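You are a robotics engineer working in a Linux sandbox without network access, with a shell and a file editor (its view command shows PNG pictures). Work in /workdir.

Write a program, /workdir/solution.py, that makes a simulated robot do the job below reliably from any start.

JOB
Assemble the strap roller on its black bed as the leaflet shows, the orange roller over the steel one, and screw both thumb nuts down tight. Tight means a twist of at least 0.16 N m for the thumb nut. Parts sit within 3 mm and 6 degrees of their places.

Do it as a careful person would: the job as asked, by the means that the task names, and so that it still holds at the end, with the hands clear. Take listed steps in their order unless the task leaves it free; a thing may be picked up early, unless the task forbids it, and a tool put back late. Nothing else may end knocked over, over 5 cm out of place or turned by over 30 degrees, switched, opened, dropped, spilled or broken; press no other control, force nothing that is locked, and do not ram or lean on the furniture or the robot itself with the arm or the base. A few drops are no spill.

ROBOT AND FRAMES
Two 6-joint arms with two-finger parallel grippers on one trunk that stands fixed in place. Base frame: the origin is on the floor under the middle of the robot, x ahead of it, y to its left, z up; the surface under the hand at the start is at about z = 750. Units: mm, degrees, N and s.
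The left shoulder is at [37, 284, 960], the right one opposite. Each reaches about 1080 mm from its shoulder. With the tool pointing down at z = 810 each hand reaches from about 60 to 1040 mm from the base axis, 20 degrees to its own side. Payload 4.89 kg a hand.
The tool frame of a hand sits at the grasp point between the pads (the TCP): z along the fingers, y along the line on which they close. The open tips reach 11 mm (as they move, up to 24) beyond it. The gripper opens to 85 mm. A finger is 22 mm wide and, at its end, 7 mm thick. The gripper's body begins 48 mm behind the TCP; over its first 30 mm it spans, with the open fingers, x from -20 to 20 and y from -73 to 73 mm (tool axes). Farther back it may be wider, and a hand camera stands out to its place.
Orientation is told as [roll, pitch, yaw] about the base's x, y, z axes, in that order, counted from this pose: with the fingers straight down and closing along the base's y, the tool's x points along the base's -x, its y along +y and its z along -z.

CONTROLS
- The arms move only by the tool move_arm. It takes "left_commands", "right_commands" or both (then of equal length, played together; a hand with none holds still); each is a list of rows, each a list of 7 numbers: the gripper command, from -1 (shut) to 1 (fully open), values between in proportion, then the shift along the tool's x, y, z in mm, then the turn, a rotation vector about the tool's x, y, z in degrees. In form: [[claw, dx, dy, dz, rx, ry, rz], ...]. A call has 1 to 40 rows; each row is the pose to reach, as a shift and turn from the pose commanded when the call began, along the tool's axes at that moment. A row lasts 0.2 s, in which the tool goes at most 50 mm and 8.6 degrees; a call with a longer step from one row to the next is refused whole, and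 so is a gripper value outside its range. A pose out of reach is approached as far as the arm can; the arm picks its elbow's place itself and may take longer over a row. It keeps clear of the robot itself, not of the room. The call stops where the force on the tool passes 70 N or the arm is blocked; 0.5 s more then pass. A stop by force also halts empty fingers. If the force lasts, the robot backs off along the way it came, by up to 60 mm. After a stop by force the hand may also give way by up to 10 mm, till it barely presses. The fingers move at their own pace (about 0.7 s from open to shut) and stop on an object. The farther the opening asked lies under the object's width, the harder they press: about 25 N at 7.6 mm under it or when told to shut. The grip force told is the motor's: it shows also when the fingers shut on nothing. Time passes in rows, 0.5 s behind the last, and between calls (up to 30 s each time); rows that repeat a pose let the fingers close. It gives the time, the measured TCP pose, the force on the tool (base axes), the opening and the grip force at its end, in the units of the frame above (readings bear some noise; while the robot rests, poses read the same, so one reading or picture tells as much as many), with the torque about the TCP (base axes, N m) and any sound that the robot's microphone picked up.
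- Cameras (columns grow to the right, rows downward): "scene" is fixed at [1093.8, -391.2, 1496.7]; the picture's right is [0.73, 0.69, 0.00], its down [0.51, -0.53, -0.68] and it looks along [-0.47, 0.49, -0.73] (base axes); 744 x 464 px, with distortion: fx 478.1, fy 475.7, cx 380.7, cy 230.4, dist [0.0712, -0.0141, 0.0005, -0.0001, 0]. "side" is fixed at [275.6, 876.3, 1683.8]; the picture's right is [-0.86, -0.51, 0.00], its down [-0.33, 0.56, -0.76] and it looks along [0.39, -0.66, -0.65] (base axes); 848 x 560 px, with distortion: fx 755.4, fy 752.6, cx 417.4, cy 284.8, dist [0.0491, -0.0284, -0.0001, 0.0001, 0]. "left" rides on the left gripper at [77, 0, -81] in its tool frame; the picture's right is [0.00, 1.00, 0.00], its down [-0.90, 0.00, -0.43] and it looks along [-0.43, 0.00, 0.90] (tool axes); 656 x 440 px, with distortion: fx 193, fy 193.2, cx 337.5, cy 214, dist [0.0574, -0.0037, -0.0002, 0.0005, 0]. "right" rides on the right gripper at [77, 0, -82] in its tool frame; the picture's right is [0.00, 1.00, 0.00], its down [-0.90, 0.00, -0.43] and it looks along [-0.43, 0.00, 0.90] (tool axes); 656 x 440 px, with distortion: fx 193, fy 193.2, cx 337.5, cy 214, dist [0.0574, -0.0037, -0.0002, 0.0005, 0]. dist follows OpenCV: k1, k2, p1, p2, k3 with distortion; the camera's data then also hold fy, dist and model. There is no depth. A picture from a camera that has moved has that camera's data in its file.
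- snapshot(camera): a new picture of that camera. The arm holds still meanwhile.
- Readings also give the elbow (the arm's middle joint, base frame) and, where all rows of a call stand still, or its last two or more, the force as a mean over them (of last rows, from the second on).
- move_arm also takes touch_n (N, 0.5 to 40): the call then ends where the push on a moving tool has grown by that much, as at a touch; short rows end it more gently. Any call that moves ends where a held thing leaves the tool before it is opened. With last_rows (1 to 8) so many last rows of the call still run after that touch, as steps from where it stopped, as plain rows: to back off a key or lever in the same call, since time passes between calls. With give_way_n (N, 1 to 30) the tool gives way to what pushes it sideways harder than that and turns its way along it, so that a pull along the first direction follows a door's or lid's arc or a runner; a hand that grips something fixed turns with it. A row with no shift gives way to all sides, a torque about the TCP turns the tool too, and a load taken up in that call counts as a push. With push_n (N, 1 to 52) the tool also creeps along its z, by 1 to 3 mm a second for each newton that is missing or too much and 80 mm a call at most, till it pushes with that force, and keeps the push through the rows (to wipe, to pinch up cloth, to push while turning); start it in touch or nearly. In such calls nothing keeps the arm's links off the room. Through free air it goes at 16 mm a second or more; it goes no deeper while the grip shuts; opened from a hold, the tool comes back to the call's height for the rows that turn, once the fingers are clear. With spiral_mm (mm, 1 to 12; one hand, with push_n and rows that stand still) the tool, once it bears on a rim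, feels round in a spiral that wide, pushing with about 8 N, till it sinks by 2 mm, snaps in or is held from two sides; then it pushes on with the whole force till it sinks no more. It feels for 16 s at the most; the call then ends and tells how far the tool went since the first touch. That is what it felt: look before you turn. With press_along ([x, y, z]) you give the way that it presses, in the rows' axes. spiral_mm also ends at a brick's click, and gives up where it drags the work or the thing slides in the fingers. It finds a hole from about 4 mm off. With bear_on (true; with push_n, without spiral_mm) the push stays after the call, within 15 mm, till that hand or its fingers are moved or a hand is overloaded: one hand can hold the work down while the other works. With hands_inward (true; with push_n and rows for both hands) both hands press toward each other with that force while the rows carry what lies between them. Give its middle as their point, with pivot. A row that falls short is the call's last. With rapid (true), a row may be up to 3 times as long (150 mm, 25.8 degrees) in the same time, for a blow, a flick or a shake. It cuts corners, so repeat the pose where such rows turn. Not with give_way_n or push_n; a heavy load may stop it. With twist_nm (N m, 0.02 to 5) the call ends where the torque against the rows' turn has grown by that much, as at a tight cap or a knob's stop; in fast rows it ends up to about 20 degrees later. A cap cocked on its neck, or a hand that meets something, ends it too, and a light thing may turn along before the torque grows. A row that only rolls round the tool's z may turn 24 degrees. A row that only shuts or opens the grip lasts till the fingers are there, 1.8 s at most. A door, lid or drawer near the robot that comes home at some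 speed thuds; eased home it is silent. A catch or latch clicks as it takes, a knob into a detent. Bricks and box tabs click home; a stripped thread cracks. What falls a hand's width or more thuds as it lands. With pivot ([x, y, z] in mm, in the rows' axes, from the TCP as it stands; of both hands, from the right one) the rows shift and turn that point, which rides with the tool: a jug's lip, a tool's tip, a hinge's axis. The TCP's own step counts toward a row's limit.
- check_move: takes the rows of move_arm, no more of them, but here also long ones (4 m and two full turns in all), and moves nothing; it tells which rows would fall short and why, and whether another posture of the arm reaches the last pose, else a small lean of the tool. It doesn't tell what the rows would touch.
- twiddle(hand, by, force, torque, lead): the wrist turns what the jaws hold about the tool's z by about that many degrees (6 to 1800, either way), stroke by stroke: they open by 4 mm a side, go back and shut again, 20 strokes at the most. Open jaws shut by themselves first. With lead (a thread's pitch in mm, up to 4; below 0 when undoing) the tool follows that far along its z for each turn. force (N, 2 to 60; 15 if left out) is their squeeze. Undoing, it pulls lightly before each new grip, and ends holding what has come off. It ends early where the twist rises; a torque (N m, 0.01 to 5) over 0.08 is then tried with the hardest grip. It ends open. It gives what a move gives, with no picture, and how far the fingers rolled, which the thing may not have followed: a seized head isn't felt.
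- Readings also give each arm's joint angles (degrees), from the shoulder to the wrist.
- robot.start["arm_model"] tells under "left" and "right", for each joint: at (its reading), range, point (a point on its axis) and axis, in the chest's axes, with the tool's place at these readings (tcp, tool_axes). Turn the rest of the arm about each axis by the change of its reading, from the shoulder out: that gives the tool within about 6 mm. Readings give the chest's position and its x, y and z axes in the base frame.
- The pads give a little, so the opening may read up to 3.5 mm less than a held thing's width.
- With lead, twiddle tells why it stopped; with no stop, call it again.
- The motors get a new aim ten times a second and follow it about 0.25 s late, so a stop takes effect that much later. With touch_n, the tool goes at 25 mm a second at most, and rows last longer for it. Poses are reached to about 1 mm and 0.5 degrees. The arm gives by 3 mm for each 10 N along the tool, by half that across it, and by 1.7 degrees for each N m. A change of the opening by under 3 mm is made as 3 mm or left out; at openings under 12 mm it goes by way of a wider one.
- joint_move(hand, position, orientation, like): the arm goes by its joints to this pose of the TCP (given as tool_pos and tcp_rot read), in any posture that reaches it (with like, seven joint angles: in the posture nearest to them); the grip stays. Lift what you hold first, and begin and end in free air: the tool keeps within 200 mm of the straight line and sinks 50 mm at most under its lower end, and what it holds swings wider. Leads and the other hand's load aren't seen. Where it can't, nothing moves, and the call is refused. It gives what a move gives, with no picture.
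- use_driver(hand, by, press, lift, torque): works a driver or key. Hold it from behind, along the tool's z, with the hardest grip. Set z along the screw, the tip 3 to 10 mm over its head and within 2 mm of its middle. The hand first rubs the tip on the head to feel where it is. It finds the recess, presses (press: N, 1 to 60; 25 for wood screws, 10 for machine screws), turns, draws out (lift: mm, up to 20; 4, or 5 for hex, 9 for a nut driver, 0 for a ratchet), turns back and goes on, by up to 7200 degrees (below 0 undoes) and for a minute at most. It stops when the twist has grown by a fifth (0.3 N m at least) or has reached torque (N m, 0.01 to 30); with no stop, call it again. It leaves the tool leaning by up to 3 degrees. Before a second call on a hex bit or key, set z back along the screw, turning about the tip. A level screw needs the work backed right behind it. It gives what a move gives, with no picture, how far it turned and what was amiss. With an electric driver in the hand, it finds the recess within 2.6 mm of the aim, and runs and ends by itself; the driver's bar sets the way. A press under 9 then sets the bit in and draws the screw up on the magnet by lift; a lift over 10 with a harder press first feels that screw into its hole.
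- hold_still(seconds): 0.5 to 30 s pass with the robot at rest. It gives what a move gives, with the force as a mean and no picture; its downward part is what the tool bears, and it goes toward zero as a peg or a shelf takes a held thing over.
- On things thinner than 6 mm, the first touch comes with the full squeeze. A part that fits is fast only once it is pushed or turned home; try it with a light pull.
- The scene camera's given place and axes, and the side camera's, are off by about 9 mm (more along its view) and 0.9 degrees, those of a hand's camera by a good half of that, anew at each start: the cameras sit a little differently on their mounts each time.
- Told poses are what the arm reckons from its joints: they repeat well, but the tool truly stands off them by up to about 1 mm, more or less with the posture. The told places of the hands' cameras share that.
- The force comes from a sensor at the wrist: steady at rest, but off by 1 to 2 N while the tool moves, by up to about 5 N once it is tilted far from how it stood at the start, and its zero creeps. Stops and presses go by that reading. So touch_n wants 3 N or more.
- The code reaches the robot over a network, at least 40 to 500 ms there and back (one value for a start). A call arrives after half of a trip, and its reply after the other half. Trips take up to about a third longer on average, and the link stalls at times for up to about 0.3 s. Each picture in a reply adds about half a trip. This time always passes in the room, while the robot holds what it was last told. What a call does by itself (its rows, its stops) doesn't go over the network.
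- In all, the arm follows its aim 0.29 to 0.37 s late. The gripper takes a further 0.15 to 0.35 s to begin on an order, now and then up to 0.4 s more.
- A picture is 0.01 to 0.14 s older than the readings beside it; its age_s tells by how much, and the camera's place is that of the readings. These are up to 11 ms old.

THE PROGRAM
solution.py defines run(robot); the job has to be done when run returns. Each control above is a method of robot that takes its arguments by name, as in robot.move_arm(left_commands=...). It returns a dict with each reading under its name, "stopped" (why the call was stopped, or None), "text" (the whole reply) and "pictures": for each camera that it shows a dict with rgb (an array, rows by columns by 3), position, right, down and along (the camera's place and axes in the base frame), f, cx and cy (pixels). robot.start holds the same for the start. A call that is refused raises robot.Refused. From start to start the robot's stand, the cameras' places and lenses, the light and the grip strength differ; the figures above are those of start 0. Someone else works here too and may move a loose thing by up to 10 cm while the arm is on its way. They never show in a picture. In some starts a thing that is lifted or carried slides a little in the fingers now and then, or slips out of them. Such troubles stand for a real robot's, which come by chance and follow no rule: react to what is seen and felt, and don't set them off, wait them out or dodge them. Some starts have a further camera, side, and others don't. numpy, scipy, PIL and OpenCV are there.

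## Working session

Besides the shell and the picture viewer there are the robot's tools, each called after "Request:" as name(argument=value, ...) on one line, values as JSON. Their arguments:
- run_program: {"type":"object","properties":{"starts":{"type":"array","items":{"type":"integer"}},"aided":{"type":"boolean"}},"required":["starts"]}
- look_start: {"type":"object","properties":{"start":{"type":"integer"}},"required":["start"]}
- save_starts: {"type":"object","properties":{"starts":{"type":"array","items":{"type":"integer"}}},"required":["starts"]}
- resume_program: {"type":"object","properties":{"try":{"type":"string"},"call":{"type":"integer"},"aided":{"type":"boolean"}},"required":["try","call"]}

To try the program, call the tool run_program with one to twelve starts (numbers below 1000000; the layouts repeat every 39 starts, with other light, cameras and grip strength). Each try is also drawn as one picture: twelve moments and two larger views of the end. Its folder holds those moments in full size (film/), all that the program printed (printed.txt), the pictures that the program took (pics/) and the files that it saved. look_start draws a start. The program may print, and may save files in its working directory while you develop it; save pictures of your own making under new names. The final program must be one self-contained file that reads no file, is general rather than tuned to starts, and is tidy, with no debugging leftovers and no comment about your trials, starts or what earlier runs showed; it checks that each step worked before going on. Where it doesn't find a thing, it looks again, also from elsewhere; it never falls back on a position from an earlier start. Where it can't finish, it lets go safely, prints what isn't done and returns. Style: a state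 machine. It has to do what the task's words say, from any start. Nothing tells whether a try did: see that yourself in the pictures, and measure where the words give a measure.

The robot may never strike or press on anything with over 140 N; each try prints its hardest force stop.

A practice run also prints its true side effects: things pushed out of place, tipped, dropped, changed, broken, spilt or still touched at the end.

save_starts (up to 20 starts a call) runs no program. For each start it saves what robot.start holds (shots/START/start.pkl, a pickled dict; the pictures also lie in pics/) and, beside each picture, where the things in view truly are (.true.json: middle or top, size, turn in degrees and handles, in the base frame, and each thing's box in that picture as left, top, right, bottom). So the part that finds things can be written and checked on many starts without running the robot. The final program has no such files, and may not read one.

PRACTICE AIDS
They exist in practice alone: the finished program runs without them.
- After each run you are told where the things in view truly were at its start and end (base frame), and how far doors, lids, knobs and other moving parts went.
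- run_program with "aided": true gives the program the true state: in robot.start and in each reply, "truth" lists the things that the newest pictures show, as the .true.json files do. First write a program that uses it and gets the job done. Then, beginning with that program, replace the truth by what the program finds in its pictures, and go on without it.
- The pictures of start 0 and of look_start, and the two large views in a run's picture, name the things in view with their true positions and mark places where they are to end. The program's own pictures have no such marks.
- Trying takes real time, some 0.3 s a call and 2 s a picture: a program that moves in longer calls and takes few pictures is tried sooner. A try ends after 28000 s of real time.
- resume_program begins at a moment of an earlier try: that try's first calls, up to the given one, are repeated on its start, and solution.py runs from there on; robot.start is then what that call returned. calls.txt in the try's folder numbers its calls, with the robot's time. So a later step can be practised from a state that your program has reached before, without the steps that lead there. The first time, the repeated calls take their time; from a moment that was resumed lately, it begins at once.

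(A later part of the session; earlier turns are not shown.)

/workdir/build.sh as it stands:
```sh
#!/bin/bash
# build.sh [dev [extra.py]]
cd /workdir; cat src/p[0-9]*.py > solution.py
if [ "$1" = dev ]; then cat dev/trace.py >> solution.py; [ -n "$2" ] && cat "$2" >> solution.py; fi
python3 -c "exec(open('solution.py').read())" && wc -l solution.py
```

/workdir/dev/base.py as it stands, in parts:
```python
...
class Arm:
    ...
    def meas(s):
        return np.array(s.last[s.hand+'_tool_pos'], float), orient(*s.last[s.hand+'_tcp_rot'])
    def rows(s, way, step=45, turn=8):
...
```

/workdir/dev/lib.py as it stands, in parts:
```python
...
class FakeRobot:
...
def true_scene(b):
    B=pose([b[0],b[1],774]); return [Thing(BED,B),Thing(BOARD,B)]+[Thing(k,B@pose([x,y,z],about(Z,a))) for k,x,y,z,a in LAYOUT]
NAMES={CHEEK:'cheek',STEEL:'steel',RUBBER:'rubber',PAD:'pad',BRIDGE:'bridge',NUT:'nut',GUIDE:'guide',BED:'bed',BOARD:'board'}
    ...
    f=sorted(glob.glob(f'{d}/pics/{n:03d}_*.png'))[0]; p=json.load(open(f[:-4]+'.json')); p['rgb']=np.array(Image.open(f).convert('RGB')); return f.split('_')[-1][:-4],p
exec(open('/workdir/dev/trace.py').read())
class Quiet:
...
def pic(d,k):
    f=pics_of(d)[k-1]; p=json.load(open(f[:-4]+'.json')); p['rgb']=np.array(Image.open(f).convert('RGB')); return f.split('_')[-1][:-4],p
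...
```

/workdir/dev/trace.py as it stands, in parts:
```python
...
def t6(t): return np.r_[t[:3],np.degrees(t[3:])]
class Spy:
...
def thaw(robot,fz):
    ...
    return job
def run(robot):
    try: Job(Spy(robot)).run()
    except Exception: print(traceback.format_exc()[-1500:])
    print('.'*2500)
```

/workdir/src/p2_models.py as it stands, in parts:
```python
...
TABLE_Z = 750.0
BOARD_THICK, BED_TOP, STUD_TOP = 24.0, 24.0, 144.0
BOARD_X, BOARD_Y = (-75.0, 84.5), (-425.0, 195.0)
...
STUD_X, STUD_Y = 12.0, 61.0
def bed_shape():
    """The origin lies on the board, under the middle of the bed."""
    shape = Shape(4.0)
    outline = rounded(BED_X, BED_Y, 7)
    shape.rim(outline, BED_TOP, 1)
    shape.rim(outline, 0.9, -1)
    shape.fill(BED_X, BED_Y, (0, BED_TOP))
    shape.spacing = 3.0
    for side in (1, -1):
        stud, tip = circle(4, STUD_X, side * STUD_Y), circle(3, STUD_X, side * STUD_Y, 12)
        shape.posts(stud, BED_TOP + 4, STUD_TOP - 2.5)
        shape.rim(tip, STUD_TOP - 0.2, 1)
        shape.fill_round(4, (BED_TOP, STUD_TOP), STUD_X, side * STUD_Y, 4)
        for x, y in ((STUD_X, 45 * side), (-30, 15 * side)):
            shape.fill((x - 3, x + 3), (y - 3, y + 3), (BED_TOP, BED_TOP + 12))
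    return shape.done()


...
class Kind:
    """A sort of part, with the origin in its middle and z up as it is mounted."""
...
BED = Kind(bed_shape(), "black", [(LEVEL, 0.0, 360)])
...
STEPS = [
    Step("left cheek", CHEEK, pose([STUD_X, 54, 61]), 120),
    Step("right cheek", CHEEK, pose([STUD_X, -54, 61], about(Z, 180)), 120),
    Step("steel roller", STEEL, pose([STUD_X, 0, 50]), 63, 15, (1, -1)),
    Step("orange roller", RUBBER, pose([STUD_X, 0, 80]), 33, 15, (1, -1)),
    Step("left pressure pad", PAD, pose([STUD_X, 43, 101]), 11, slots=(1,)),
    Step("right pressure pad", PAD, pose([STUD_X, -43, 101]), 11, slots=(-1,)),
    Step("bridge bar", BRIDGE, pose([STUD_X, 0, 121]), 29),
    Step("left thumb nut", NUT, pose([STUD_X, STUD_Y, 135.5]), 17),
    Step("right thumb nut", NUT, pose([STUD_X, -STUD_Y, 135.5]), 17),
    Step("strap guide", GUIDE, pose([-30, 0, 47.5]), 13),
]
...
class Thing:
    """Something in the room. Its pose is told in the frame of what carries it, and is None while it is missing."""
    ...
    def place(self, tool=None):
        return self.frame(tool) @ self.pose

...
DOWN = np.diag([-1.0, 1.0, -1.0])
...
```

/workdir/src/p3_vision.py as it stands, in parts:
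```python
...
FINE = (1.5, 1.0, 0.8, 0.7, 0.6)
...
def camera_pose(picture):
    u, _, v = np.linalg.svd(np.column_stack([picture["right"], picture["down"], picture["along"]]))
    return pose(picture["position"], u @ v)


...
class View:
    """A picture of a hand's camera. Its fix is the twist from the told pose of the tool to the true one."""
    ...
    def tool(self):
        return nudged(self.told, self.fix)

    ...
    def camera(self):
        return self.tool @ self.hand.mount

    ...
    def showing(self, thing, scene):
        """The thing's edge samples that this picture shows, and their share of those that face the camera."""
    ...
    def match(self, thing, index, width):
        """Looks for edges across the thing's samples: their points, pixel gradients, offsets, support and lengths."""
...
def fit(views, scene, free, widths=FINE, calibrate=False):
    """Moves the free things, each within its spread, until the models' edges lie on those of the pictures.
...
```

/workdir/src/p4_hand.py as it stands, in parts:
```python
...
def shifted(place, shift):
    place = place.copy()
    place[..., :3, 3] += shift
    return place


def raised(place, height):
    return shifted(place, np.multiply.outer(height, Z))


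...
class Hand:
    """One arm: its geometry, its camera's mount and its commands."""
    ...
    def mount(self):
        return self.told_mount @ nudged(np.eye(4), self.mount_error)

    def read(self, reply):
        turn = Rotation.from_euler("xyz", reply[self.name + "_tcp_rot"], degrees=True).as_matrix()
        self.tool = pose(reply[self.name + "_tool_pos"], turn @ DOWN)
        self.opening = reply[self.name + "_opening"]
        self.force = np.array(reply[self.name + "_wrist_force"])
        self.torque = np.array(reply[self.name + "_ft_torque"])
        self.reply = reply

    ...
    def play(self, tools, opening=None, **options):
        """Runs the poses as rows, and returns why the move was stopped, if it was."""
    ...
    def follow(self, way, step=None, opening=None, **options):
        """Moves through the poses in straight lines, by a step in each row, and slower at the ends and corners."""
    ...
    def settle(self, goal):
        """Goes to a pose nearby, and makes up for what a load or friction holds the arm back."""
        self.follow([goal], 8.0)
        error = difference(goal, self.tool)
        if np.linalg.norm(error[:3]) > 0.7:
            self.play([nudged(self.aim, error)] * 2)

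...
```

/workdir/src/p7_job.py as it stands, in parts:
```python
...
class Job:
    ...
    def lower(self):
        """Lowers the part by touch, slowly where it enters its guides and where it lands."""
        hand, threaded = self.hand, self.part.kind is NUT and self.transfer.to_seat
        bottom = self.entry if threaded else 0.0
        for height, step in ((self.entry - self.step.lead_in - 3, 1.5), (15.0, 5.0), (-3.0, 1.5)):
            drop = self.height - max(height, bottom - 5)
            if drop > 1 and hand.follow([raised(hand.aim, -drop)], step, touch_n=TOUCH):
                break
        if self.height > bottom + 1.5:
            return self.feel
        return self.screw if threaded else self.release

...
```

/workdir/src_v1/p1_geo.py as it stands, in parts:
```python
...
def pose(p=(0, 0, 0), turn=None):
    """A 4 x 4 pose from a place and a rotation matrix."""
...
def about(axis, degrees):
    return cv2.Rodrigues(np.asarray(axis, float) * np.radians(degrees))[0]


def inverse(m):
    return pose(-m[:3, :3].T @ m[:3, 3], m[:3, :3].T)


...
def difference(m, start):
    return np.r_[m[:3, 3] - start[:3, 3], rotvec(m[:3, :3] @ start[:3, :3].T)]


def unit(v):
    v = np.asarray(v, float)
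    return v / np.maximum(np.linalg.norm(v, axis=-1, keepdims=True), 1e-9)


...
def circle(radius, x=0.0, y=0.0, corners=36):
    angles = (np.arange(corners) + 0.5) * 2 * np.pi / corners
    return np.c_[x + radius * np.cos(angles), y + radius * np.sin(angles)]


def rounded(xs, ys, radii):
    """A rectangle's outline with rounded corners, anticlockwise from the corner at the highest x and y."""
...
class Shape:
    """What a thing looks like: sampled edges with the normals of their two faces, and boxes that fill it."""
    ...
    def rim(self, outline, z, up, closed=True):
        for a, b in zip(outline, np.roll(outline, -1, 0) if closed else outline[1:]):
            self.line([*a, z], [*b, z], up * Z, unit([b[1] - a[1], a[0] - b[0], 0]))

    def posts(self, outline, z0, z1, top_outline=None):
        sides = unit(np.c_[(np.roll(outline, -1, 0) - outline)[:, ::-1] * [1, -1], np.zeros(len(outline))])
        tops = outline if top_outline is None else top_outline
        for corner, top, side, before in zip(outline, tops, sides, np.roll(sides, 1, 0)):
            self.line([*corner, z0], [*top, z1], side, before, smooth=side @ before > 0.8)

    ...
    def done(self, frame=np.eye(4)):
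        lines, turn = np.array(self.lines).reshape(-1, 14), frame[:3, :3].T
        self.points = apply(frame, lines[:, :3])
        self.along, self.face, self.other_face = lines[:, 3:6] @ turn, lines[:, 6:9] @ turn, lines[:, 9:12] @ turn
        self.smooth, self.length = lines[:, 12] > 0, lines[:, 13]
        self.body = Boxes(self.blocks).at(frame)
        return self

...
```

```bash
cd /workdir; python3 - <<'E'
p='dev/trace.py'; s=open(p).read()
s=s.replace("\n    print('.'*2500)","")
s=s.replace("def run(robot):\n","def run(robot):\n    import sys; sys.stdout=open('log.txt','w',buffering=1)\n")
open(p,'w').write(s)
E
sed -n '/== choose/,$p' runs/010_start18/printed.txt | cut -c1-210 | head -112
```

```text
== choose [] #46 t=75.3
  PLAN left cheek left w42.0 cost 2.2 lean 7 7 seat=True target [772.34 109.02 835.78  -0.02   0.11  -0.1 ] 0.4s
== approach [left cheek] #46 t=75.3
    #47 t=91.5 move r n=12  p=[430.4, -379.8, 1100.4] r=[0.0, -0.2, 0.0] F=[0.2, 0.4, 0.0] T=[-0.06, 0.01, 0.0] o=85.1 
    #48 t=95.5 move l n=16  p=[805.5, 191.2, 903.9] r=[0.0, 7.6, -90.4] F=[-0.2, -0.3, 1.1] T=[0.02, -0.03, 0.01] o=58.4 
    #50 pic 15 left [805.3, 191.5, 904.0] [-0.2, -0.2, 0.9]
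      best cheek of 1 ev=0.64 [804.89 205.36 811.53  -0.08  -0.02  -0.66] d=[-0.64  0.39  0.07 -0.   -0.02 -0.27]
== grasp [left cheek] #50 t=96.5
    #51 t=97.6 move l n=1  p=[804.4, 191.6, 904.0] r=[0.1, 7.5, -90.4] F=[-0.3, -0.2, 1.0] T=[0.01, -0.04, 0.01] o=58.4 
    #52 t=101.1 move l n=14 {'touch_n': 5.0} p=[804.8, 199.0, 849.7] r=[0.1, 7.5, -90.4] F=[-0.2, -0.5, 0.8] T=[0.06, -0.02, 0.02] o=58.4 
    #53 t=103.5 move l n=2  p=[804.9, 199.0, 849.9] r=[0.1, 7.5, -90.4] F=[-0.3, -0.4, 0.6] T=[0.05, 0.0, 0.01] o=41.9 
    #54 t=105.0 move l n=4  p=[804.6, 199.4, 874.2] r=[0.1, 7.5, -90.4] F=[-0.3, -0.4, -2.1] T=[0.03, -0.04, -0.03] o=41.9 
== carry [left cheek] #54 t=105.0
    #55 t=111.6 move l n=29  p=[773.0, 63.1, 1009.5] r=[-0.1, 7.5, -89.9] F=[0.0, -0.8, -2.9] T=[0.12, -0.01, -0.02] o=41.9 
== align [left cheek] #55 t=111.6
    #57 pic 16 left [773.0, 63.0, 1009.6] [0.1, -0.8, -3.0]
      TRUTH slotted cheek (773.0, 69.0, 971.0) 90.0 0
      TRUTH strap guide (730.0, -325.0, 798.0) 0.0 0
      best cheek of 1 ev=0.68 [  1.51  -0.1   38.65 123.48 123.37   7.95] d=[ 0.22 -0.1  -0.23 -0.09  0.16 -0.31]
      best cheek of 4 ev=0.68 [  1.34  -0.07  38.92 123.59 123.31   7.89] d=[ 0.05 -0.07  0.05 -0.09  0.22 -0.39]
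      best bed of 1 ev=0.71 [759.76  55.47 774.23   0.02   0.     0.06] d=[-0.37  0.45 -0.59  0.03 -0.11  0.16]
    #58 t=115.0 move l n=6  p=[771.9, 102.9, 997.2] r=[-0.1, 7.5, -89.8] F=[-0.4, -1.1, -1.8] T=[0.13, -0.06, 0.01] o=41.9 
    #59 t=115.9 move l n=1  p=[771.9, 102.8, 997.3] r=[0.0, 7.5, -89.8] F=[-0.4, -1.2, -1.4] T=[0.15, -0.05, 0.01] o=41.9 
      settled err [ 0.1  -0.19 -0.08  0.07 -0.05  0.16]
== lower [left cheek] #59 t=115.9
    #60 t=118.0 move l n=7 {'touch_n': 5.0} p=[772.2, 102.9, 987.6] r=[-0.1, 7.5, -89.9] F=[-0.7, -0.7, -2.0] T=[0.08, -0.1, 0.0] o=41.9 
    #61 t=122.8 move l n=20 {'touch_n': 5.0} p=[772.1, 103.4, 888.2] r=[0.0, 7.5, -89.9] F=[0.3, -1.0, -1.6] T=[0.1, 0.03, 0.02] o=41.9 
    #62 t=125.9 move l n=12 {'touch_n': 5.0} p=[772.0, 102.9, 874.7] r=[0.2, 7.5, -89.8] F=[-0.2, -0.2, -1.5] T=[0.01, -0.11, 0.0] o=41.9 stopped in row 12 (left hand): TOUCH
      height 1.33 off [ 0.35 -0.05  1.33  0.07 -0.25  0.14]
== release [left cheek] #62 t=125.9
    #63 t=127.4 move l n=2  p=[771.9, 102.9, 874.7] r=[0.1, 7.5, -89.8] F=[-0.5, -0.4, 0.4] T=[0.06, -0.06, 0.01] o=52.8 
    #64 t=129.4 move l n=6  p=[772.0, 96.1, 928.6] r=[0.1, 7.5, -89.8] F=[-0.3, -0.6, 0.1] T=[0.08, -0.04, -0.01] o=52.8 
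== check [left cheek] #64 t=129.4
    #66 pic 17 left [772.0, 96.0, 928.8] [-0.7, -0.7, 0.1]
      TRUTH slotted cheek (772.0, 109.0, 836.0) 90.0 0
      best bed of 1 ev=0.68 [759.92  55.47 774.37   0.03   0.     0.01] d=[ 0.17 -0.02  0.13  0.01  0.   -0.07]
      best cheek of 1 ev=0.71 [771.78 109.58 837.42   0.04  -0.04   0.57] d=[-0.24  0.14  0.83 -0.05  0.2   0.35]
      CHECK left cheek off [-0.13  0.14  2.03  0.01 -0.05  0.56] seated True
== choose [left cheek] #66 t=130.4
  PLAN right cheek left w42.0 cost 2.1 lean 3 3 seat=True target [ 771.94    1.44  835.34   -0.      0.04 -179.99] 0.2s
== approach [right cheek] #66 t=130.4
    #67 t=135.4 move l n=19  p=[797.1, -76.8, 904.9] r=[0.2, -3.1, -0.3] F=[-0.5, -0.5, 0.5] T=[0.07, -0.07, 0.02] o=57.6 
    #69 pic 18 left [797.3, -76.6, 905.0] [-0.6, -0.4, 0.3]
      TRUTH orange pencil (1075.0, -122.0, 754.0) -133.0 0
      best cheek of 1 ev=0.70 [806.2  -76.79 811.49  -0.04   0.   -89.67] d=[1.17 0.33 0.05 0.01 0.01 0.41]
== grasp [right cheek] #69 t=136.5
    #70 t=137.6 move l n=1  p=[798.3, -76.9, 904.9] r=[0.1, -3.1, 0.2] F=[-0.7, -0.3, 0.3] T=[0.03, -0.1, 0.02] o=57.6 
    #71 t=141.1 move l n=14 {'touch_n': 5.0} p=[801.5, -76.1, 849.7] r=[0.1, -3.1, 0.2] F=[-0.7, -0.3, 0.7] T=[0.03, -0.09, 0.01] o=57.6 
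    #72 t=143.4 move l n=2  p=[801.5, -76.3, 849.9] r=[0.1, -3.1, 0.2] F=[-0.1, -0.2, 0.6] T=[0.03, -0.03, 0.01] o=41.9 
    #73 t=145.0 move l n=4  p=[801.5, -76.5, 874.7] r=[0.1, -3.1, 0.2] F=[0.4, -0.2, -2.2] T=[0.02, 0.06, 0.0] o=41.9 
== carry [right cheek] #73 t=145.0
    #74 t=150.5 move l n=24  p=[772.4, -33.4, 1009.9] r=[-0.2, -3.1, -90.0] F=[0.7, -0.5, -2.6] T=[0.09, 0.09, -0.01] o=41.9 
== align [right cheek] #74 t=150.5
    #76 pic 19 left [772.4, -33.5, 1009.7] [0.5, -0.6, -2.8]
      TRUTH slotted cheek (772.0, -38.0, 971.0) -90.0 0
      best cheek of 1 ev=0.75 [  -2.39   -0.17   38.43  126.2  -125.42   -3.67] d=[ 0.23 -0.17 -0.18  0.12 -0.01  0.48]
      best cheek of 4 ev=0.76 [  -2.27   -0.18   38.27  126.3  -125.44   -3.69] d=[ 0.34 -0.18 -0.33  0.2  -0.07  0.51]
      best bed of 1 ev=0.72 [759.72  55.31 774.12   0.02   0.    -0.07] d=[-0.2  -0.15 -0.25 -0.01 -0.   -0.09]
    #77 t=153.9 move l n=6  p=[771.6, 6.4, 997.8] r=[0.3, -3.1, -89.9] F=[0.5, -0.7, -2.0] T=[0.12, 0.07, 0.0] o=41.9 
    #78 t=154.8 move l n=1  p=[771.6, 6.3, 998.0] r=[0.3, -3.1, -89.9] F=[0.5, -0.5, -2.1] T=[0.08, 0.06, -0.01] o=41.9 
    #79 t=155.9 move l n=2  p=[771.6, 5.4, 997.2] r=[0.3, -3.1, -89.4] F=[-0.1, -0.6, -1.7] T=[0.09, -0.02, 0.0] o=41.9 
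      settled err [-0.03 -0.34 -0.14 -0.   -0.08  0.33]
== lower [right cheek] #79 t=155.9
    #80 t=158.1 move l n=7 {'touch_n': 5.0} p=[771.8, 5.3, 986.8] r=[0.3, -3.1, -89.4] F=[-0.6, 0.0, -1.8] T=[0.01, -0.08, 0.01] o=41.9 
    #81 t=162.8 move l n=20 {'touch_n': 5.0} p=[772.0, 5.2, 888.1] r=[0.3, -3.1, -89.4] F=[-0.1, -0.6, -2.1] T=[0.09, -0.01, 0.0] o=41.9 
    #82 t=165.9 move l n=12 {'touch_n': 5.0} p=[772.3, 5.3, 875.0] r=[0.3, -3.1, -89.4] F=[0.1, -0.5, -1.5] T=[0.05, 0.01, 0.01] o=41.9 stopped in row 12 (left hand): TOUCH
      height 1.66 off [ 0.75 -0.44  1.66 -0.   -0.08  0.33]
== feel [right cheek] #82 t=165.9
  TROUBLE Trouble('the part does not go in')
right cheek: the part does not go in
== recover [right cheek] #82 t=165.9
    #83 t=170.1 move l n=17  p=[771.9, 5.5, 1001.6] r=[0.3, -3.1, -89.4] F=[-0.3, -0.8, -3.4] T=[0.12, -0.05, -0.01] o=41.9 
== carry [right cheek] #83 t=170.1
    #84 t=171.8 move l n=5  p=[772.4, -34.1, 1009.1] r=[0.3, -3.1, -89.4] F=[-0.2, 0.2, -2.1] T=[-0.02, -0.01, 0.0] o=41.9 
== align [right cheek] #84 t=171.8
    #86 pic 20 left [772.4, -34.0, 1009.3] [-0.1, 0.3, -2.3]
      TRUTH slotted cheek (772.0, -39.0, 970.0) -90.0 0
      best cheek of 1 ev=0.76 [  -2.38   -0.27   38.46  126.57 -125.11   -3.75] d=[ 0.01 -0.1   0.03  0.08 -0.    0.31]
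      best cheek of 4 ev=0.76 [  -2.45   -0.28   38.54  126.6  -125.09   -3.79] d=[-0.06 -0.12  0.12  0.1   0.02  0.33]
      best bed of 1 ev=0.70 [759.77  55.5  774.14  -0.02   0.    -0.1 ] d=[ 0.06  0.18  0.02 -0.04 -0.   -0.02]
    #87 t=175.2 move l n=6  p=[772.0, 6.3, 997.4] r=[0.3, -3.1, -89.4] F=[-0.4, -0.7, -2.5] T=[0.1, -0.06, 0.01] o=41.9 
    #88 t=176.1 move l n=1  p=[771.9, 6.2, 997.5] r=[0.3, -3.1, -89.4] F=[-0.5, -0.8, -2.4] T=[0.11, -0.08, 0.02] o=41.9 
      settled err [ 0.17  0.23  0.07  0.03 -0.02  0.03]
== lower [right cheek] #88 t=176.1
    #89 t=178.2 move l n=7 {'touch_n': 5.0} p=[772.3, 6.1, 987.5] r=[0.3, -3.1, -89.4] F=[-0.2, 0.0, -2.0] T=[0.0, -0.04, 0.0] o=41.9 
    #90 t=183.0 move l n=20 {'touch_n': 5.0} p=[772.5, 5.8, 888.0] r=[0.3, -3.1, -89.4] F=[-0.5, -0.5, -2.3] T=[0.07, -0.07, 0.02] o=41.9 
    #91 t=186.0 move l n=12 {'touch_n': 5.0} p=[772.2, 6.0, 875.1] r=[0.3, -3.1, -89.4] F=[0.3, -0.5, -1.7] T=[0.05, 0.02, 0.01] o=41.9 stopped in row 12 (left hand): TOUCH
      height 1.67 off [ 0.48  0.05  1.67  0.03 -0.02  0.03]
== feel [right cheek] #91 t=186.0
  TROUBLE Trouble('the part does not go in')
right cheek: the part does not go in
== recover [right cheek] #91 t=186.0
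    #92 t=190.2 move l n=17  p=[772.1, 6.0, 1001.0] r=[0.3, -3.1, -89.4] F=[0.2, -0.3, -2.8] T=[0.04, 0.03, -0.02] o=41.9 
== carry [right cheek] #92 t=190.2
    #93 t=191.9 move l n=5  p=[773.1, -33.7, 1008.9] r=[0.3, -3.1, -89.4] F=[0.0, 0.0, -2.4] T=[-0.01, 0.0, 0.01] o=41.9 
== align [right cheek] #93 t=191.9
    #95 pic 21 left [773.1, -33.7, 1009.2] [0.1, 0.2, -2.3]
      TRUTH slotted cheek (773.0, -38.0, 970.0) -90.0 0
      best cheek of 1 ev=0.76 [  -2.4    -0.3    38.45  126.57 -125.09   -3.86] d=[-0.01 -0.03 -0.01  0.04  0.07  0.01]
      best cheek of 4 ev=0.76 [  -2.37   -0.31   38.42  126.61 -125.08   -3.88] d=[ 0.01 -0.04 -0.04  0.07  0.05  0.03]
      best bed of 1 ev=0.73 [759.97  55.47 774.12  -0.02   0.01  -0.06] d=[ 0.19 -0.02 -0.01  0.01  0.01  0.02]
    #96 t=195.2 move l n=6  p=[772.1, 5.8, 997.2] r=[0.3, -3.1, -89.4] F=[-0.5, -0.7, -2.3] T=[0.1, -0.07, 0.02] o=41.9 
    #97 t=196.2 move l n=1  p=[772.3, 5.9, 997.0] r=[0.3, -3.1, -89.4] F=[-0.7, -0.8, -2.3] T=[0.12, -0.09, 0.01] o=41.9 
      settled err [ 0.32 -0.1  -0.38  0.1   0.01 -0.03]
== lower [right cheek] #97 t=196.2
    #98 t=198.3 move l n=7 {'touch_n': 5.0} p=[772.6, 5.7, 987.7] r=[0.3, -3.1, -89.4] F=[-0.2, -0.7, -2.1] T=[0.1, -0.05, 0.02] o=41.9 
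    #99 t=203.0 move l n=20 {'touch_n': 5.0} p=[772.8, 5.6, 888.3] r=[0.3, -3.1, -89.4] F=[-0.1, -0.4, -1.8] T=[0.06, -0.01, 0.01] o=41.9 
    #100 t=206.2 move l n=12 {'touch_n': 5.0} p=[772.2, 5.6, 875.0] r=[0.3, -3.1, -89.4] F=[-0.9, -0.5, -1.9] T=[0.04, -0.1, 0.01] o=41.9 stopped in row 12 (left hand): TOUCH
      height 1.61 off [ 0.2  -0.34  1.61  0.1   0.01 -0.03]
== feel [right cheek] #100 t=206.2
  TROUBLE Trouble('the part does not go in')
right cheek: the part does not go in
```

```bash
cd /workdir; cat > dev/t10.py <<'E'
exec(open('/workdir/dev/lib.py').read())
R=FakeRobot(pickle.load(open('/workdir/shots/18/start.pkl','rb'))); H={n:Hand(R,n) for n in('left','right')}
shots=pickle.load(open('/workdir/runs/005_start18/shots.pkl','rb')); P,T,mount,fix=pickle.load(open('/workdir/dev/meas.pkl','rb'))
print({k:round(float(v),2) for k,v in P.items()} if isinstance(P,dict) else P)
OFF={'left':np.array([.3,-1.4,0]),'right':np.array([.7,.2,0])}
def mk(n,p):
    h=H[n]; tm=h.told_mount.copy(); tm[:3,3]-=DOWN@OFF[n]
    h.tool=shifted(camera_pose(p),-OFF[n])@inverse(tm); return View(h,p)
d7=glob.glob('/workdir/runs/007*')[0]
for n in H: H[n].mount_error=mount[n]
V=[mk(n,p) for n,p in [(s[0],s[2]) for s in shots]+[pic(d7,k) for k in range(2,15)]]; S=true_scene((760,55))
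free={t:np.array([.01,.01,.01,1e-5,1e-5,1e-5]) for t in S[1:]}
fit(V,S,free,(2.5,2)+FINE*2,calibrate=True)
print([t6(h.mount_error) for h in H.values()])
def probe(build):
    sh=Shape(2.0); build(sh); sh.blocks=BED.shape.blocks; return Kind(sh.done(),'black')
probes={'top':probe(lambda s:s.rim(rounded((-47.7,47.7),(-81.7,81.7),7),24.5,1)),'bottom':probe(lambda s:s.rim(rounded((-48,48),(-82,82),7),1.0,-1)),
 'stud':probe(lambda s:[s.posts(circle(4,12,61*k),30,141) for k in(1,-1)]),
 'tip4':probe(lambda s:[s.rim(circle(4,12,61*k,24),143,1) for k in(1,-1)]),'tip3':probe(lambda s:[s.rim(circle(3,12,61*k,24),144,1) for k in(1,-1)])}
for name,k in list(probes.items())+[(NAMES[t.kind],t) for t in S[1:]]:
    th=k if isinstance(k,Thing) else Thing(k,S[0].pose); rows=[]; sc=S if th is k else S[1:]
    for v in V:
        idx,_=v.showing(th,sc)
        if len(idx)<4: continue
        pts,grad,off,sup,ln=v.match(th,idx,1.0); sh=th.kind.shape
        f1,f2=sh.face[idx]@th.pose[:3,:3].T,sh.other_face[idx]@th.pose[:3,:3].T
        out=unit((f1+f2)*[1,1,0]); ray=unit(v.camera[:3,3]-pts); sil=((ray*f1).sum(1)>0)^((ray*f2).sum(1)>0)
        rows.append(np.c_[grad,(grad*out).sum(1)*(abs(out[:,0])>.7),(grad*out).sum(1)*(abs(out[:,0])<=.7),off,sup/(sup+.15)*ln,sil])
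    r=np.vstack(rows); txt=f'{name:8s}'
    for m in (r[:,7]>0,r[:,7]==0):
        if m.sum()<30: continue
        q=r[m]; w=np.sqrt(q[:,6:7]); c=np.linalg.solve((q[:,:5]*w).T@(q[:,:5]*w)+np.eye(5)*3,(q[:,:5]*w).T@(q[:,5]*w[:,0]))
        txt+=f' | n={m.sum():5d} shift {c[:3]} grow {c[3:]} w {q[:,6].mean():.2f}'
    print(txt)
E
python3 dev/t10.py
```

```text
{'bed_h': 24.27, 'bed_r': 6.95, 'bed_x': 47.4, 'bed_y': 81.37, 'sx': 12.24, 'sy': 61.0, 'sr': 3.97, 'sz': 143.79, 'tipr': 3.05, 'tiph': 2.5, 'px': 13.32, 'py': 45.15, 'pr': 1.79, 'ph': 10.64, 'ptr': 1.59, 'gx': -29.8, 'gy': 14.93, 'gr': 2.92, 'gh': 12.56, 'gtr': 0.3, 'c_w': 20.89, 'c_d': 16.93, 'c_h': 73.71, 'c_r': 11.87, 'c_hy': 6.99, 'c_hr': 4.57, 'c_sw': 7.6, 'c_sy': -4.54, 'c_sz': 19.28, 'r_r': 15.03, 'r_l': 35.09, 'r_jr': 7.03, 'r_jl': 47.85, 'r_z': 18.65, 'p_x': 6.74, 'p_y': 5.17, 'p_h': 27.79, 'b_x': 11.78, 'b_y': 73.71, 'b_h': 11.94, 'b_z': 7.87, 'b_r': 5.74, 'b_hy': 61.04, 'b_hr': 5.04, 'n_r': 14.97, 'n_h': 16.85, 'n_z': 5.61, 'n_hub': 8.0, 'n_hr': 4.2, 'g_x': 12.76, 'g_y': 25.79, 'g_h': 46.73, 'g_r': 2.81, 'g_sy': 11.17, 'g_sz': 39.72, 'bd_x0': -75.0, 'bd_x1': 84.41, 'bd_y0': -424.96, 'bd_y1': 194.88}
[array([ 1.16, -3.25, -2.09, -0.02,  0.47,  0.37]), array([-2.58, -3.3 , -8.55, -0.4 ,  0.66, -0.03])]
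top      | n= 6059 shift [-0.07  0.05 -0.27] grow [-0.03 -0.13] w 1.36 | n= 2259 shift [ 0.   -0.12  0.84] grow [0.28 0.3 ] w 1.52
bottom   | n= 2262 shift [ 0.12  0.04 -0.2 ] grow [-0.21 -0.22] w 1.41
stud     | n= 5957 shift [0.05 0.06 0.  ] grow [-0.06 -0.06] w 1.29
tip4     | n=  295 shift [ 0.08 -0.02  0.07] grow [-0.06 -0.08] w 1.16 | n=  310 shift [ 0.12 -0.01  0.1 ] grow [ 0.03 -0.04] w 0.63
tip3     | n=  312 shift [ 0.03  0.02 -0.08] grow [0.1  0.21] w 0.83 | n=  285 shift [-0.06  0.01  0.54] grow [0.02 0.13] w 0.63
board    | n= 3768 shift [ 0.04  0.03 -0.34] grow [ 0.08 -0.05] w 3.06 | n=  597 shift [-0.04  0.02  0.08] grow [ 0.04 -0.02] w 3.37
cheek    | n= 4324 shift [ 0.02 -0.    0.11] grow [-0.04 -0.02] w 1.15 | n= 2759 shift [0.03 0.04 0.2 ] grow [0.12 0.09] w 1.25
cheek    | n= 5393 shift [ 0.02 -0.05  0.06] grow [-0.04 -0.01] w 1.42 | n= 4017 shift [-0.11  0.06  0.12] grow [-0.04  0.02] w 1.49
steel    | n= 4547 shift [ 0.06 -0.   -0.12] grow [-0.08 -0.1 ] w 1.48 | n=  912 shift [ 0.13  0.03 -0.1 ] grow [0.18 0.03] w 1.24
rubber   | n= 4452 shift [-0.01  0.02 -0.  ] grow [ 0.01 -0.13] w 1.67 | n= 1042 shift [ 0.03  0.1  -0.27] grow [0.22 0.09] w 1.39
pad      | n= 1331 shift [0.01 0.04 0.18] grow [-0.11 -0.15] w 0.80 | n=  790 shift [-0.03 -0.12  0.57] grow [ 0.18 -0.02] w 0.73
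pad      | n= 1652 shift [-0.02 -0.02  0.09] grow [-0.12 -0.15] w 0.90 | n=  968 shift [-0.05 -0.09  0.13] grow [ 0.16 -0.16] w 0.86
bridge   | n= 4927 shift [ 0.01 -0.03 -0.01] grow [-0.05 -0.04] w 2.02 | n= 2131 shift [-0.07  0.   -0.02] grow [-0.08 -0.08] w 2.10
nut      | n= 2411 shift [ 0.04 -0.12  0.12] grow [-0.11 -0.12] w 1.47 | n= 1074 shift [ 0.01 -0.09  0.09] grow [0.07 0.02] w 1.41
nut      | n= 1859 shift [-0.03 -0.08  0.16] grow [-0.09 -0.08] w 1.53 | n=  807 shift [-0.03 -0.06  0.06] grow [0.01 0.01] w 1.55
guide    | n= 1864 shift [-0.01 -0.05 -0.  ] grow [-0.02 -0.01] w 1.88 | n=  763 shift [ 0.02  0.12 -0.01] grow [-0.07 -0.06] w 1.99
```

```bash
cd /workdir; python3 - <<'E'
def sub(p,pairs):
    s=open(p).read()
    for a,b in pairs:
        assert s.count(a)==1,(p,a,s.count(a))
        s=s.replace(a,b)
    open(p,'w').write(s)
sub('src/p2_models.py',[("24.0, 24.0, 144.0","24.0, 25.0, 144.0"),("shape.rim(outline, BED_TOP, 1)","shape.rim(outline, BED_TOP - 0.65, 1)"),
("[STUD_X, 54, 61]), 120","[STUD_X, 54, 62]), 119"),("[STUD_X, -54, 61], about(Z, 180)), 120","[STUD_X, -54, 62], about(Z, 180)), 119"),
("0, 50]), 63","0, 51]), 63"),("0, 80]), 33","0, 81]), 33"),(" 43, 101]"," 43, 102]"),("-43, 101]","-43, 102]"),("0, 121]), 29","0, 122]), 28"),
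("[STUD_X, STUD_Y, 135.5]), 17","[STUD_X, STUD_Y, 136.5]), 16"),("[STUD_X, -STUD_Y, 135.5]), 17","[STUD_X, -STUD_Y, 136.5]), 16"),("[-30, 0, 47.5]), 13","[-30, 0, 48.5]), 12")])
sub('src/p7_job.py',[("if self.height > bottom + 1.5:","if self.height > bottom + 2:")])
E
./build.sh dev
```

```text
1620 solution.py
```

Request:
run_program(starts=[18], aided=true)

```text
start 18: the program ran to its end; ended at 154 s after 86 calls; force stops 0; side effects: sr cheek0 is still touched; picture: runs/011_start18/film.png
truly, at the start (base frame, mm): slotted cheek middle [805.0, 205.0, 811.0], turned 90.0 degrees; brass pressure pad middle [723.0, 205.0, 788.0], turned -90.0 degrees; slotted cheek middle [805.0, -77.0, 811.0], turned 0.0 degrees; brass pressure pad middle [723.0, -72.0, 788.0], turned -90.0 degrees; steel roller middle [817.0, -180.0, 793.0], turned -166.0 degrees; rubber roller middle [757.0, -180.0, 793.0], turned -166.0 degrees; bridge bar middle [705.0, -190.0, 788.0], turned -90.0 degrees; strap guide middle [730.0, -325.0, 797.0], turned 0.0 degrees; thumb nut middle [817.0, -275.0, 782.0], turned -90.0 degrees; thumb nut middle [817.0, -335.0, 782.0], turned -90.0 degrees; roller bed middle [760.0, 55.0, 846.0], turned -90.0 degrees; cream project board middle [858.0, -60.0, 774.0], turned -90.0 degrees; narrow cloth offcut middle [865.0, 271.0, 751.0], its own corners [[795.0, 325.0, 751.0], [849.0, 222.0, 752.0], [932.0, 251.0, 750.0], [934.0, 305.0, 762.0]], 100% lying open
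truly, at the end (base frame, mm): slotted cheek middle [772.0, 108.0, 935.0], turned 90.0 degrees; brass pressure pad middle [723.0, 205.0, 788.0], turned -90.0 degrees; slotted cheek middle [805.0, -77.0, 811.0], turned 0.0 degrees; brass pressure pad middle [723.0, -72.0, 788.0], turned -90.0 degrees; steel roller middle [817.0, -180.0, 793.0], turned -167.0 degrees; rubber roller middle [757.0, -180.0, 793.0], turned -167.0 degrees; bridge bar middle [705.0, -190.0, 788.0], turned -90.0 degrees; strap guide middle [730.0, -325.0, 798.0], turned 0.0 degrees; thumb nut middle [817.0, -275.0, 782.0], turned -90.0 degrees; thumb nut middle [817.0, -335.0, 782.0], turned -90.0 degrees; roller bed middle [760.0, 55.0, 846.0], turned -90.0 degrees; leaflet middle [937.0, -20.0, 932.0], turned -90.0 degrees; cream project board middle [858.0, -60.0, 774.0], turned -90.0 degrees; narrow cloth offcut middle [865.0, 271.0, 751.0], its own corners [[795.0, 325.0, 751.0], [849.0, 222.0, 752.0], [932.0, 251.0, 750.0], [934.0, 305.0, 762.0]], 100% lying open; large cloth offcut middle [965.0, 223.0, 754.0], its own corners [[919.0, 305.0, 761.0], [880.0, 200.0, 753.0], [1033.0, 114.0, 752.0], [1042.0, 260.0, 751.0]], 100% lying open; curl of ravelled yarn middle [903.0, 297.0, 755.0], its own corners [[904.0, 309.0, 753.0], [890.0, 296.0, 751.0], [899.0, 286.0, 755.0], [921.0, 295.0, 760.0]], 100% lying open
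```

```bash
cd /workdir; grep CAL runs/011_start18/log.txt | cut -c1-250; sed -n '/== choose/,$p' runs/011_start18/log.txt | cut -c1-210 | head -52
```

```text
  CAL 1.6s bed [760.13  54.9  774.5   -0.02   0.11  -0.12] board [760.28  55.12 774.16  -0.01   0.04   0.01] [array([ 1.05, -2.77, -2.1 , -0.12,  0.51,  0.41]), array([-2.57, -3.19, -9.09, -0.44,  0.67,  0.01])]
  CAL 10.5s bed [760.04  55.08 774.32  -0.02   0.11  -0.04] board [760.09  55.14 773.98  -0.01   0.03  -0.03] [array([ 1.38, -2.63, -2.  , -0.09,  0.43,  0.42]), array([-2.3 , -3.37, -9.08, -0.44,  0.64, -0.  ])]
== choose [] #46 t=75.4
  PLAN left cheek left w42.0 cost 2.0 lean 7 7 seat=True target [772.2  109.1  836.27  -0.02   0.11  -0.04] 0.3s
== approach [left cheek] #46 t=75.4
    #47 t=90.2 move r n=12  p=[430.7, -380.3, 1099.8] r=[0.0, 0.2, -0.2] F=[0.4, 0.3, -0.3] T=[-0.04, 0.05, 0.0] o=85.1 
    #48 t=94.2 move l n=16  p=[805.7, 192.0, 904.4] r=[0.0, 7.3, -90.3] F=[-1.2, 0.0, 0.2] T=[-0.01, -0.17, -0.03] o=58.4 
    #50 pic 15 left [805.5, 192.2, 904.6] [-1.2, -0.2, 0.2]
      best cheek of 1 ev=0.62 [805.08 205.64 811.32  -0.09  -0.01  -0.91] d=[-0.19  0.52  0.06 -0.01 -0.02 -0.56]
== grasp [left cheek] #50 t=95.2
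    #51 t=96.3 move l n=1  p=[804.5, 192.5, 904.5] r=[0.0, 7.3, -90.7] F=[-1.2, -0.1, 0.1] T=[0.02, -0.18, -0.03] o=58.4 
    #52 t=99.8 move l n=14 {'touch_n': 5.0} p=[804.8, 199.6, 849.8] r=[0.0, 7.3, -90.7] F=[-0.7, -0.8, 0.5] T=[0.1, -0.11, 0.0] o=58.4 
    #53 t=102.2 move l n=2  p=[804.9, 199.5, 850.0] r=[0.1, 7.3, -90.7] F=[-0.5, -0.7, 0.6] T=[0.08, -0.07, 0.01] o=41.9 
    #54 t=103.8 move l n=4  p=[804.3, 199.5, 874.9] r=[0.1, 7.2, -90.7] F=[-0.8, -0.4, -2.3] T=[0.05, -0.11, -0.03] o=41.9 
== carry [left cheek] #54 t=103.8
    #55 t=110.2 move l n=28  p=[772.2, 62.9, 1009.4] r=[0.0, 7.2, -90.1] F=[-0.2, -0.3, -3.0] T=[0.03, -0.03, -0.02] o=41.9 
== align [left cheek] #55 t=110.2
    #57 pic 16 left [772.2, 62.9, 1009.3] [-0.3, -0.6, -2.8]
      TRUTH slotted cheek (772.0, 69.0, 970.0) 90.0 0
      TRUTH strap guide (730.0, -325.0, 798.0) 0.0 0
      best cheek of 1 ev=0.68 [  1.4    0.03  39.03 123.58 123.42   7.67] d=[ 0.23  0.03 -0.12 -0.16  0.17 -0.28]
      best cheek of 4 ev=0.68 [  1.55   0.06  38.77 123.5  123.38   7.67] d=[ 0.38  0.06 -0.37 -0.22  0.12 -0.27]
      best bed of 1 ev=0.70 [759.58  55.43 774.01   0.01  -0.     0.11] d=[-0.46  0.34 -0.31  0.03 -0.11  0.15]
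    #58 t=113.5 move l n=6  p=[771.7, 103.5, 997.6] r=[0.0, 7.2, -90.1] F=[-0.5, -0.7, -1.9] T=[0.07, -0.08, 0.01] o=41.9 
    #59 t=114.4 move l n=1  p=[771.7, 103.3, 997.5] r=[0.0, 7.2, -90.1] F=[-0.5, -0.6, -1.8] T=[0.08, -0.09, 0.0] o=41.9 
      settled err [ 0.21  0.13 -0.06 -0.02 -0.11 -0.16]
== lower [left cheek] #59 t=114.4
    #60 t=116.5 move l n=7 {'touch_n': 5.0} p=[772.2, 103.6, 988.4] r=[0.0, 7.2, -90.1] F=[-0.8, -0.2, -1.4] T=[0.0, -0.09, 0.0] o=41.9 
    #61 t=118.2 move l n=20 {'touch_n': 5.0} p=[771.6, 103.8, 974.0] r=[0.0, 7.2, -90.2] F=[-0.8, -0.8, -1.9] T=[0.09, -0.07, 0.0] o=41.9 stopped in row 5 (left hand): TOUCH
      height 99.44 off [ 0.21  0.62 99.44 -0.02 -0.11 -0.26]
== feel [left cheek] #61 t=118.2
  TROUBLE Trouble('the part does not go in')
left cheek: the part does not go in
== recover [left cheek] #61 t=118.2
    #62 t=119.7 move l n=4  p=[771.8, 103.8, 1001.2] r=[0.0, 7.2, -90.1] F=[-0.6, -0.6, -2.5] T=[0.1, -0.07, -0.03] o=41.9 
== carry [left cheek] #62 t=119.7
    #63 t=121.7 move l n=6  p=[771.7, 63.3, 1009.3] r=[0.0, 7.2, -90.1] F=[-0.7, -0.2, -2.2] T=[0.0, -0.11, -0.01] o=41.9 
== align [left cheek] #63 t=121.7
    #65 pic 17 left [771.7, 63.4, 1009.4] [-0.6, -0.3, -2.2]
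      TRUTH slotted cheek (771.0, 69.0, 970.0) 90.0 0
      best cheek of 1 ev=0.69 [  1.47   0.04  38.94 123.81 123.15   7.67] d=[ 0.07  0.01 -0.09 -0.   -0.02 -0.24]
      best cheek of 4 ev=0.69 [  1.59   0.04  38.72 123.76 123.16   7.74] d=[ 0.19  0.01 -0.31  0.01 -0.07 -0.21]
      best bed of 1 ev=0.73 [759.93  55.46 774.08   0.01  -0.     0.02] d=[ 0.36  0.01  0.07  0.   -0.   -0.1 ]
    #66 t=125.0 move l n=6  p=[772.2, 103.4, 997.0] r=[0.0, 7.2, -90.1] F=[-0.1, -0.6, -2.1] T=[0.08, -0.03, 0.01] o=41.9 
    #67 t=125.9 move l n=1  p=[772.1, 103.2, 997.1] r=[0.0, 7.2, -90.1] F=[-0.1, -0.4, -2.0] T=[0.04, -0.03, 0.01] o=41.9 
      settled err [ 0.19  0.12 -0.45 -0.04 -0.14  0.17]
== lower [left cheek] #67 t=125.9
    #68 t=128.0 move l n=7 {'touch_n': 5.0} p=[772.1, 103.4, 988.4] r=[0.0, 7.2, -90.1] F=[-0.9, -0.8, -1.5] T=[0.08, -0.13, 0.0] o=41.9 
    #69 t=129.7 move l n=20 {'touch_n': 5.0} p=[771.4, 103.5, 973.9] r=[0.1, 7.2, -90.2] F=[-0.3, -0.4, -1.4] T=[0.01, -0.06, 0.0] o=41.9 stopped in row 5 (left hand): TOUCH
      height 99.35 off [-0.36  0.39 99.35 -0.05 -0.24  0.06]
== feel [left cheek] #69 t=129.7
  TROUBLE Trouble('the part does not go in')
left cheek: the part does not go in
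== recover [left cheek] #69 t=129.7
```

```bash
cd /workdir; tail -36 runs/011_start18/log.txt | cut -c1-200 | grep -v "^==\|TROUB"
```

```text
    #73 pic 18 left [771.7, 63.0, 1009.0] [-0.5, -0.2, -2.5]
      best cheek of 1 ev=0.68 [  1.51   0.04  38.81 123.88 123.07   7.69] d=[ 0.04  0.   -0.13  0.01 -0.01 -0.07]
      best cheek of 4 ev=0.68 [  1.59   0.05  38.66 123.91 123.03   7.74] d=[ 0.12  0.01 -0.28  0.03 -0.04 -0.1 ]
      best bed of 1 ev=0.73 [759.69  55.53 774.08   0.01  -0.01  -0.07] d=[-0.23  0.08 -0.02  0.   -0.   -0.09]
    #74 t=136.6 move l n=6  p=[771.7, 103.6, 997.7] r=[0.1, 7.2, -90.1] F=[0.2, -0.2, -1.8] T=[0.02, 0.03, 0.02] o=41.9 
    #75 t=137.5 move l n=1  p=[771.7, 103.4, 997.5] r=[0.0, 7.2, -90.1] F=[0.0, -0.4, -1.7] T=[0.03, -0.01, 0.0] o=41.9 
      settled err [-0.04  0.29  0.09 -0.06 -0.14  0.34]
    #76 t=139.6 move l n=7 {'touch_n': 5.0} p=[771.9, 103.6, 987.7] r=[0.0, 7.2, -90.1] F=[-0.1, 0.0, -1.6] T=[-0.04, -0.02, 0.02] o=41.9 
    #77 t=141.2 move l n=20 {'touch_n': 5.0} p=[771.7, 103.6, 973.9] r=[0.0, 7.2, -90.2] F=[-0.9, -0.4, -1.0] T=[0.05, -0.09, 0.01] o=41.9 stopped in row 5 (left hand): TOUCH
      height 99.48 off [ 0.02  0.45 99.48 -0.06 -0.14  0.24]
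left cheek: the part does not go in
    #78 t=142.8 move l n=4  p=[771.6, 103.8, 1001.2] r=[0.0, 7.2, -90.1] F=[-0.5, -0.6, -2.8] T=[0.1, -0.07, -0.01] o=41.9 
    #79 t=144.7 move l n=6  p=[771.5, 63.3, 1009.5] r=[0.1, 7.2, -90.2] F=[0.7, 0.7, -2.4] T=[-0.1, 0.11, 0.01] o=41.9 
    #81 pic 19 left [771.4, 63.6, 1009.8] [0.5, 0.7, -2.6]
      TRUTH slotted cheek (771.0, 69.0, 971.0) 90.0 0
      best cheek of 1 ev=0.68 [  1.59  -0.    38.7  123.9  123.17   7.77] d=[ 0.08 -0.05 -0.11  0.09  0.03  0.05]
      best cheek of 4 ev=0.69 [  1.42  -0.03  38.98 123.79 123.3    7.67] d=[-0.09 -0.07  0.17  0.05  0.08  0.15]
      best bed of 1 ev=0.73 [759.94  55.34 774.12   0.01  -0.     0.21] d=[ 0.26 -0.19  0.04 -0.    0.01  0.27]
    #82 t=148.0 move l n=6  p=[771.3, 103.4, 997.2] r=[0.0, 7.2, -90.1] F=[-0.7, -1.0, -2.3] T=[0.13, -0.1, 0.01] o=41.9 
    #83 t=148.9 move l n=1  p=[771.3, 103.5, 997.3] r=[0.0, 7.2, -90.1] F=[-0.9, -0.9, -1.9] T=[0.1, -0.12, -0.01] o=41.9 
    #84 t=150.1 move l n=2  p=[772.2, 103.1, 997.2] r=[0.0, 7.2, -90.1] F=[-0.7, -0.4, -1.6] T=[0.03, -0.1, -0.01] o=41.9 
      settled err [ 0.44  0.18 -0.14 -0.03 -0.04  0.02]
    #85 t=152.2 move l n=7 {'touch_n': 5.0} p=[772.0, 102.6, 987.3] r=[0.0, 7.2, -90.1] F=[-0.8, -1.0, -1.6] T=[0.13, -0.12, 0.0] o=41.9 
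    #86 t=153.8 move l n=20 {'touch_n': 5.0} p=[772.2, 102.4, 973.8] r=[0.0, 7.2, -90.2] F=[-0.6, -0.3, -1.2] T=[0.04, -0.02, 0.0] o=41.9 stopped in row 5 (left hand): TOUCH
      height 99.45 off [ 0.47 -0.54 99.45 -0.03 -0.04 -0.08]
left cheek: the part does not go in
```

```bash
cd /workdir; cat >> dev/trace.py <<'E'
def resumed(robot,run_no,n,name=None):
    import glob,sys; sys.stdout=open('log.txt','w',buffering=1)
    F=pickle.load(open(glob.glob(f'/workdir/runs/{run_no:03d}_*')[0]+'/states.pkl','rb'))
    nm,fz=[(nm,z) for nm,z in F if z['n']==n and name in(None,nm)][-1]
    spy=Spy(robot); spy.pics=16; job=thaw(spy,fz); spy.pics=16
    for h in job.room.hands: h.read(robot.start)
    return job,nm
def go_on(job,nm):
    job.survey=lambda: getattr(job,nm)
    try: job.run()
    except Exception: print(traceback.format_exc()[-1500:])
E
cat > dev/x1.py <<'E'
def run(robot):
    job,nm=resumed(robot,11,61,'feel'); h=job.hand; base=h.aim
    def rep(): print('      height',round(job.height,2),'off',t6(difference(job.part.place(),job.transfer.target)))
    for k,(off,r) in enumerate([((0,0),1.5),((-1,-.5),1.5),((.8,-1.4),2.5),((1,0.3),2.5)]):
        if k:
            h.follow([raised(h.aim,104-job.height)],8); h.settle(shifted(raised(base,4),[*off,0])); h.follow([raised(h.aim,-8)],1.5,touch_n=5); rep()
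        h.play([h.aim]*2,push_n=9.0,spiral_mm=r,press_along=(-h.tool[2,:3]).tolist()); rep()
E
./build.sh dev dev/x1.py
```

```text
1638 solution.py
```

Request:
resume_program(try="011_start18", call=61, aided=true)

```text
start 18: the program ran to its end; ended at 190 s after 15 calls; force stops 0; side effects: sr cheek0 is still touched; picture: runs/012_start18/film.png
truly, at the start (base frame, mm): slotted cheek middle [805.0, 205.0, 811.0], turned 90.0 degrees; brass pressure pad middle [723.0, 205.0, 788.0], turned -90.0 degrees; slotted cheek middle [805.0, -77.0, 811.0], turned 0.0 degrees; brass pressure pad middle [723.0, -72.0, 788.0], turned -90.0 degrees; steel roller middle [817.0, -180.0, 793.0], turned -166.0 degrees; rubber roller middle [757.0, -180.0, 793.0], turned -166.0 degrees; bridge bar middle [705.0, -190.0, 788.0], turned -90.0 degrees; strap guide middle [730.0, -325.0, 797.0], turned 0.0 degrees; thumb nut middle [817.0, -275.0, 782.0], turned -90.0 degrees; thumb nut middle [817.0, -335.0, 782.0], turned -90.0 degrees; roller bed middle [760.0, 55.0, 846.0], turned -90.0 degrees; cream project board middle [858.0, -60.0, 774.0], turned -90.0 degrees; narrow cloth offcut middle [865.0, 271.0, 751.0], its own corners [[795.0, 325.0, 751.0], [849.0, 222.0, 752.0], [932.0, 251.0, 750.0], [934.0, 305.0, 762.0]], 100% lying open
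truly, at the end (base frame, mm): slotted cheek middle [772.0, 109.0, 855.0], turned 91.0 degrees; brass pressure pad middle [723.0, 205.0, 788.0], turned -90.0 degrees; slotted cheek middle [805.0, -77.0, 811.0], turned 0.0 degrees; brass pressure pad middle [723.0, -72.0, 788.0], turned -90.0 degrees; steel roller middle [817.0, -180.0, 793.0], turned -168.0 degrees; rubber roller middle [757.0, -180.0, 793.0], turned -168.0 degrees; bridge bar middle [705.0, -190.0, 788.0], turned -90.0 degrees; strap guide middle [730.0, -325.0, 798.0], turned 0.0 degrees; thumb nut middle [817.0, -275.0, 782.0], turned -90.0 degrees; thumb nut middle [817.0, -335.0, 782.0], turned -90.0 degrees; roller bed middle [760.0, 55.0, 846.0], turned -90.0 degrees; leaflet middle [937.0, -20.0, 932.0], turned -90.0 degrees; cream project board middle [857.0, -60.0, 774.0], turned -90.0 degrees; narrow cloth offcut middle [865.0, 271.0, 751.0], its own corners [[795.0, 325.0, 751.0], [849.0, 222.0, 752.0], [932.0, 251.0, 750.0], [934.0, 305.0, 762.0]], 100% lying open; large cloth offcut middle [965.0, 223.0, 754.0], its own corners [[919.0, 305.0, 761.0], [880.0, 200.0, 753.0], [1033.0, 114.0, 752.0], [1042.0, 260.0, 751.0]], 100% lying open; curl of ravelled yarn middle [903.0, 297.0, 755.0], its own corners [[904.0, 309.0, 753.0], [890.0, 296.0, 751.0], [899.0, 286.0, 755.0], [921.0, 295.0, 760.0]], 100% lying open
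```

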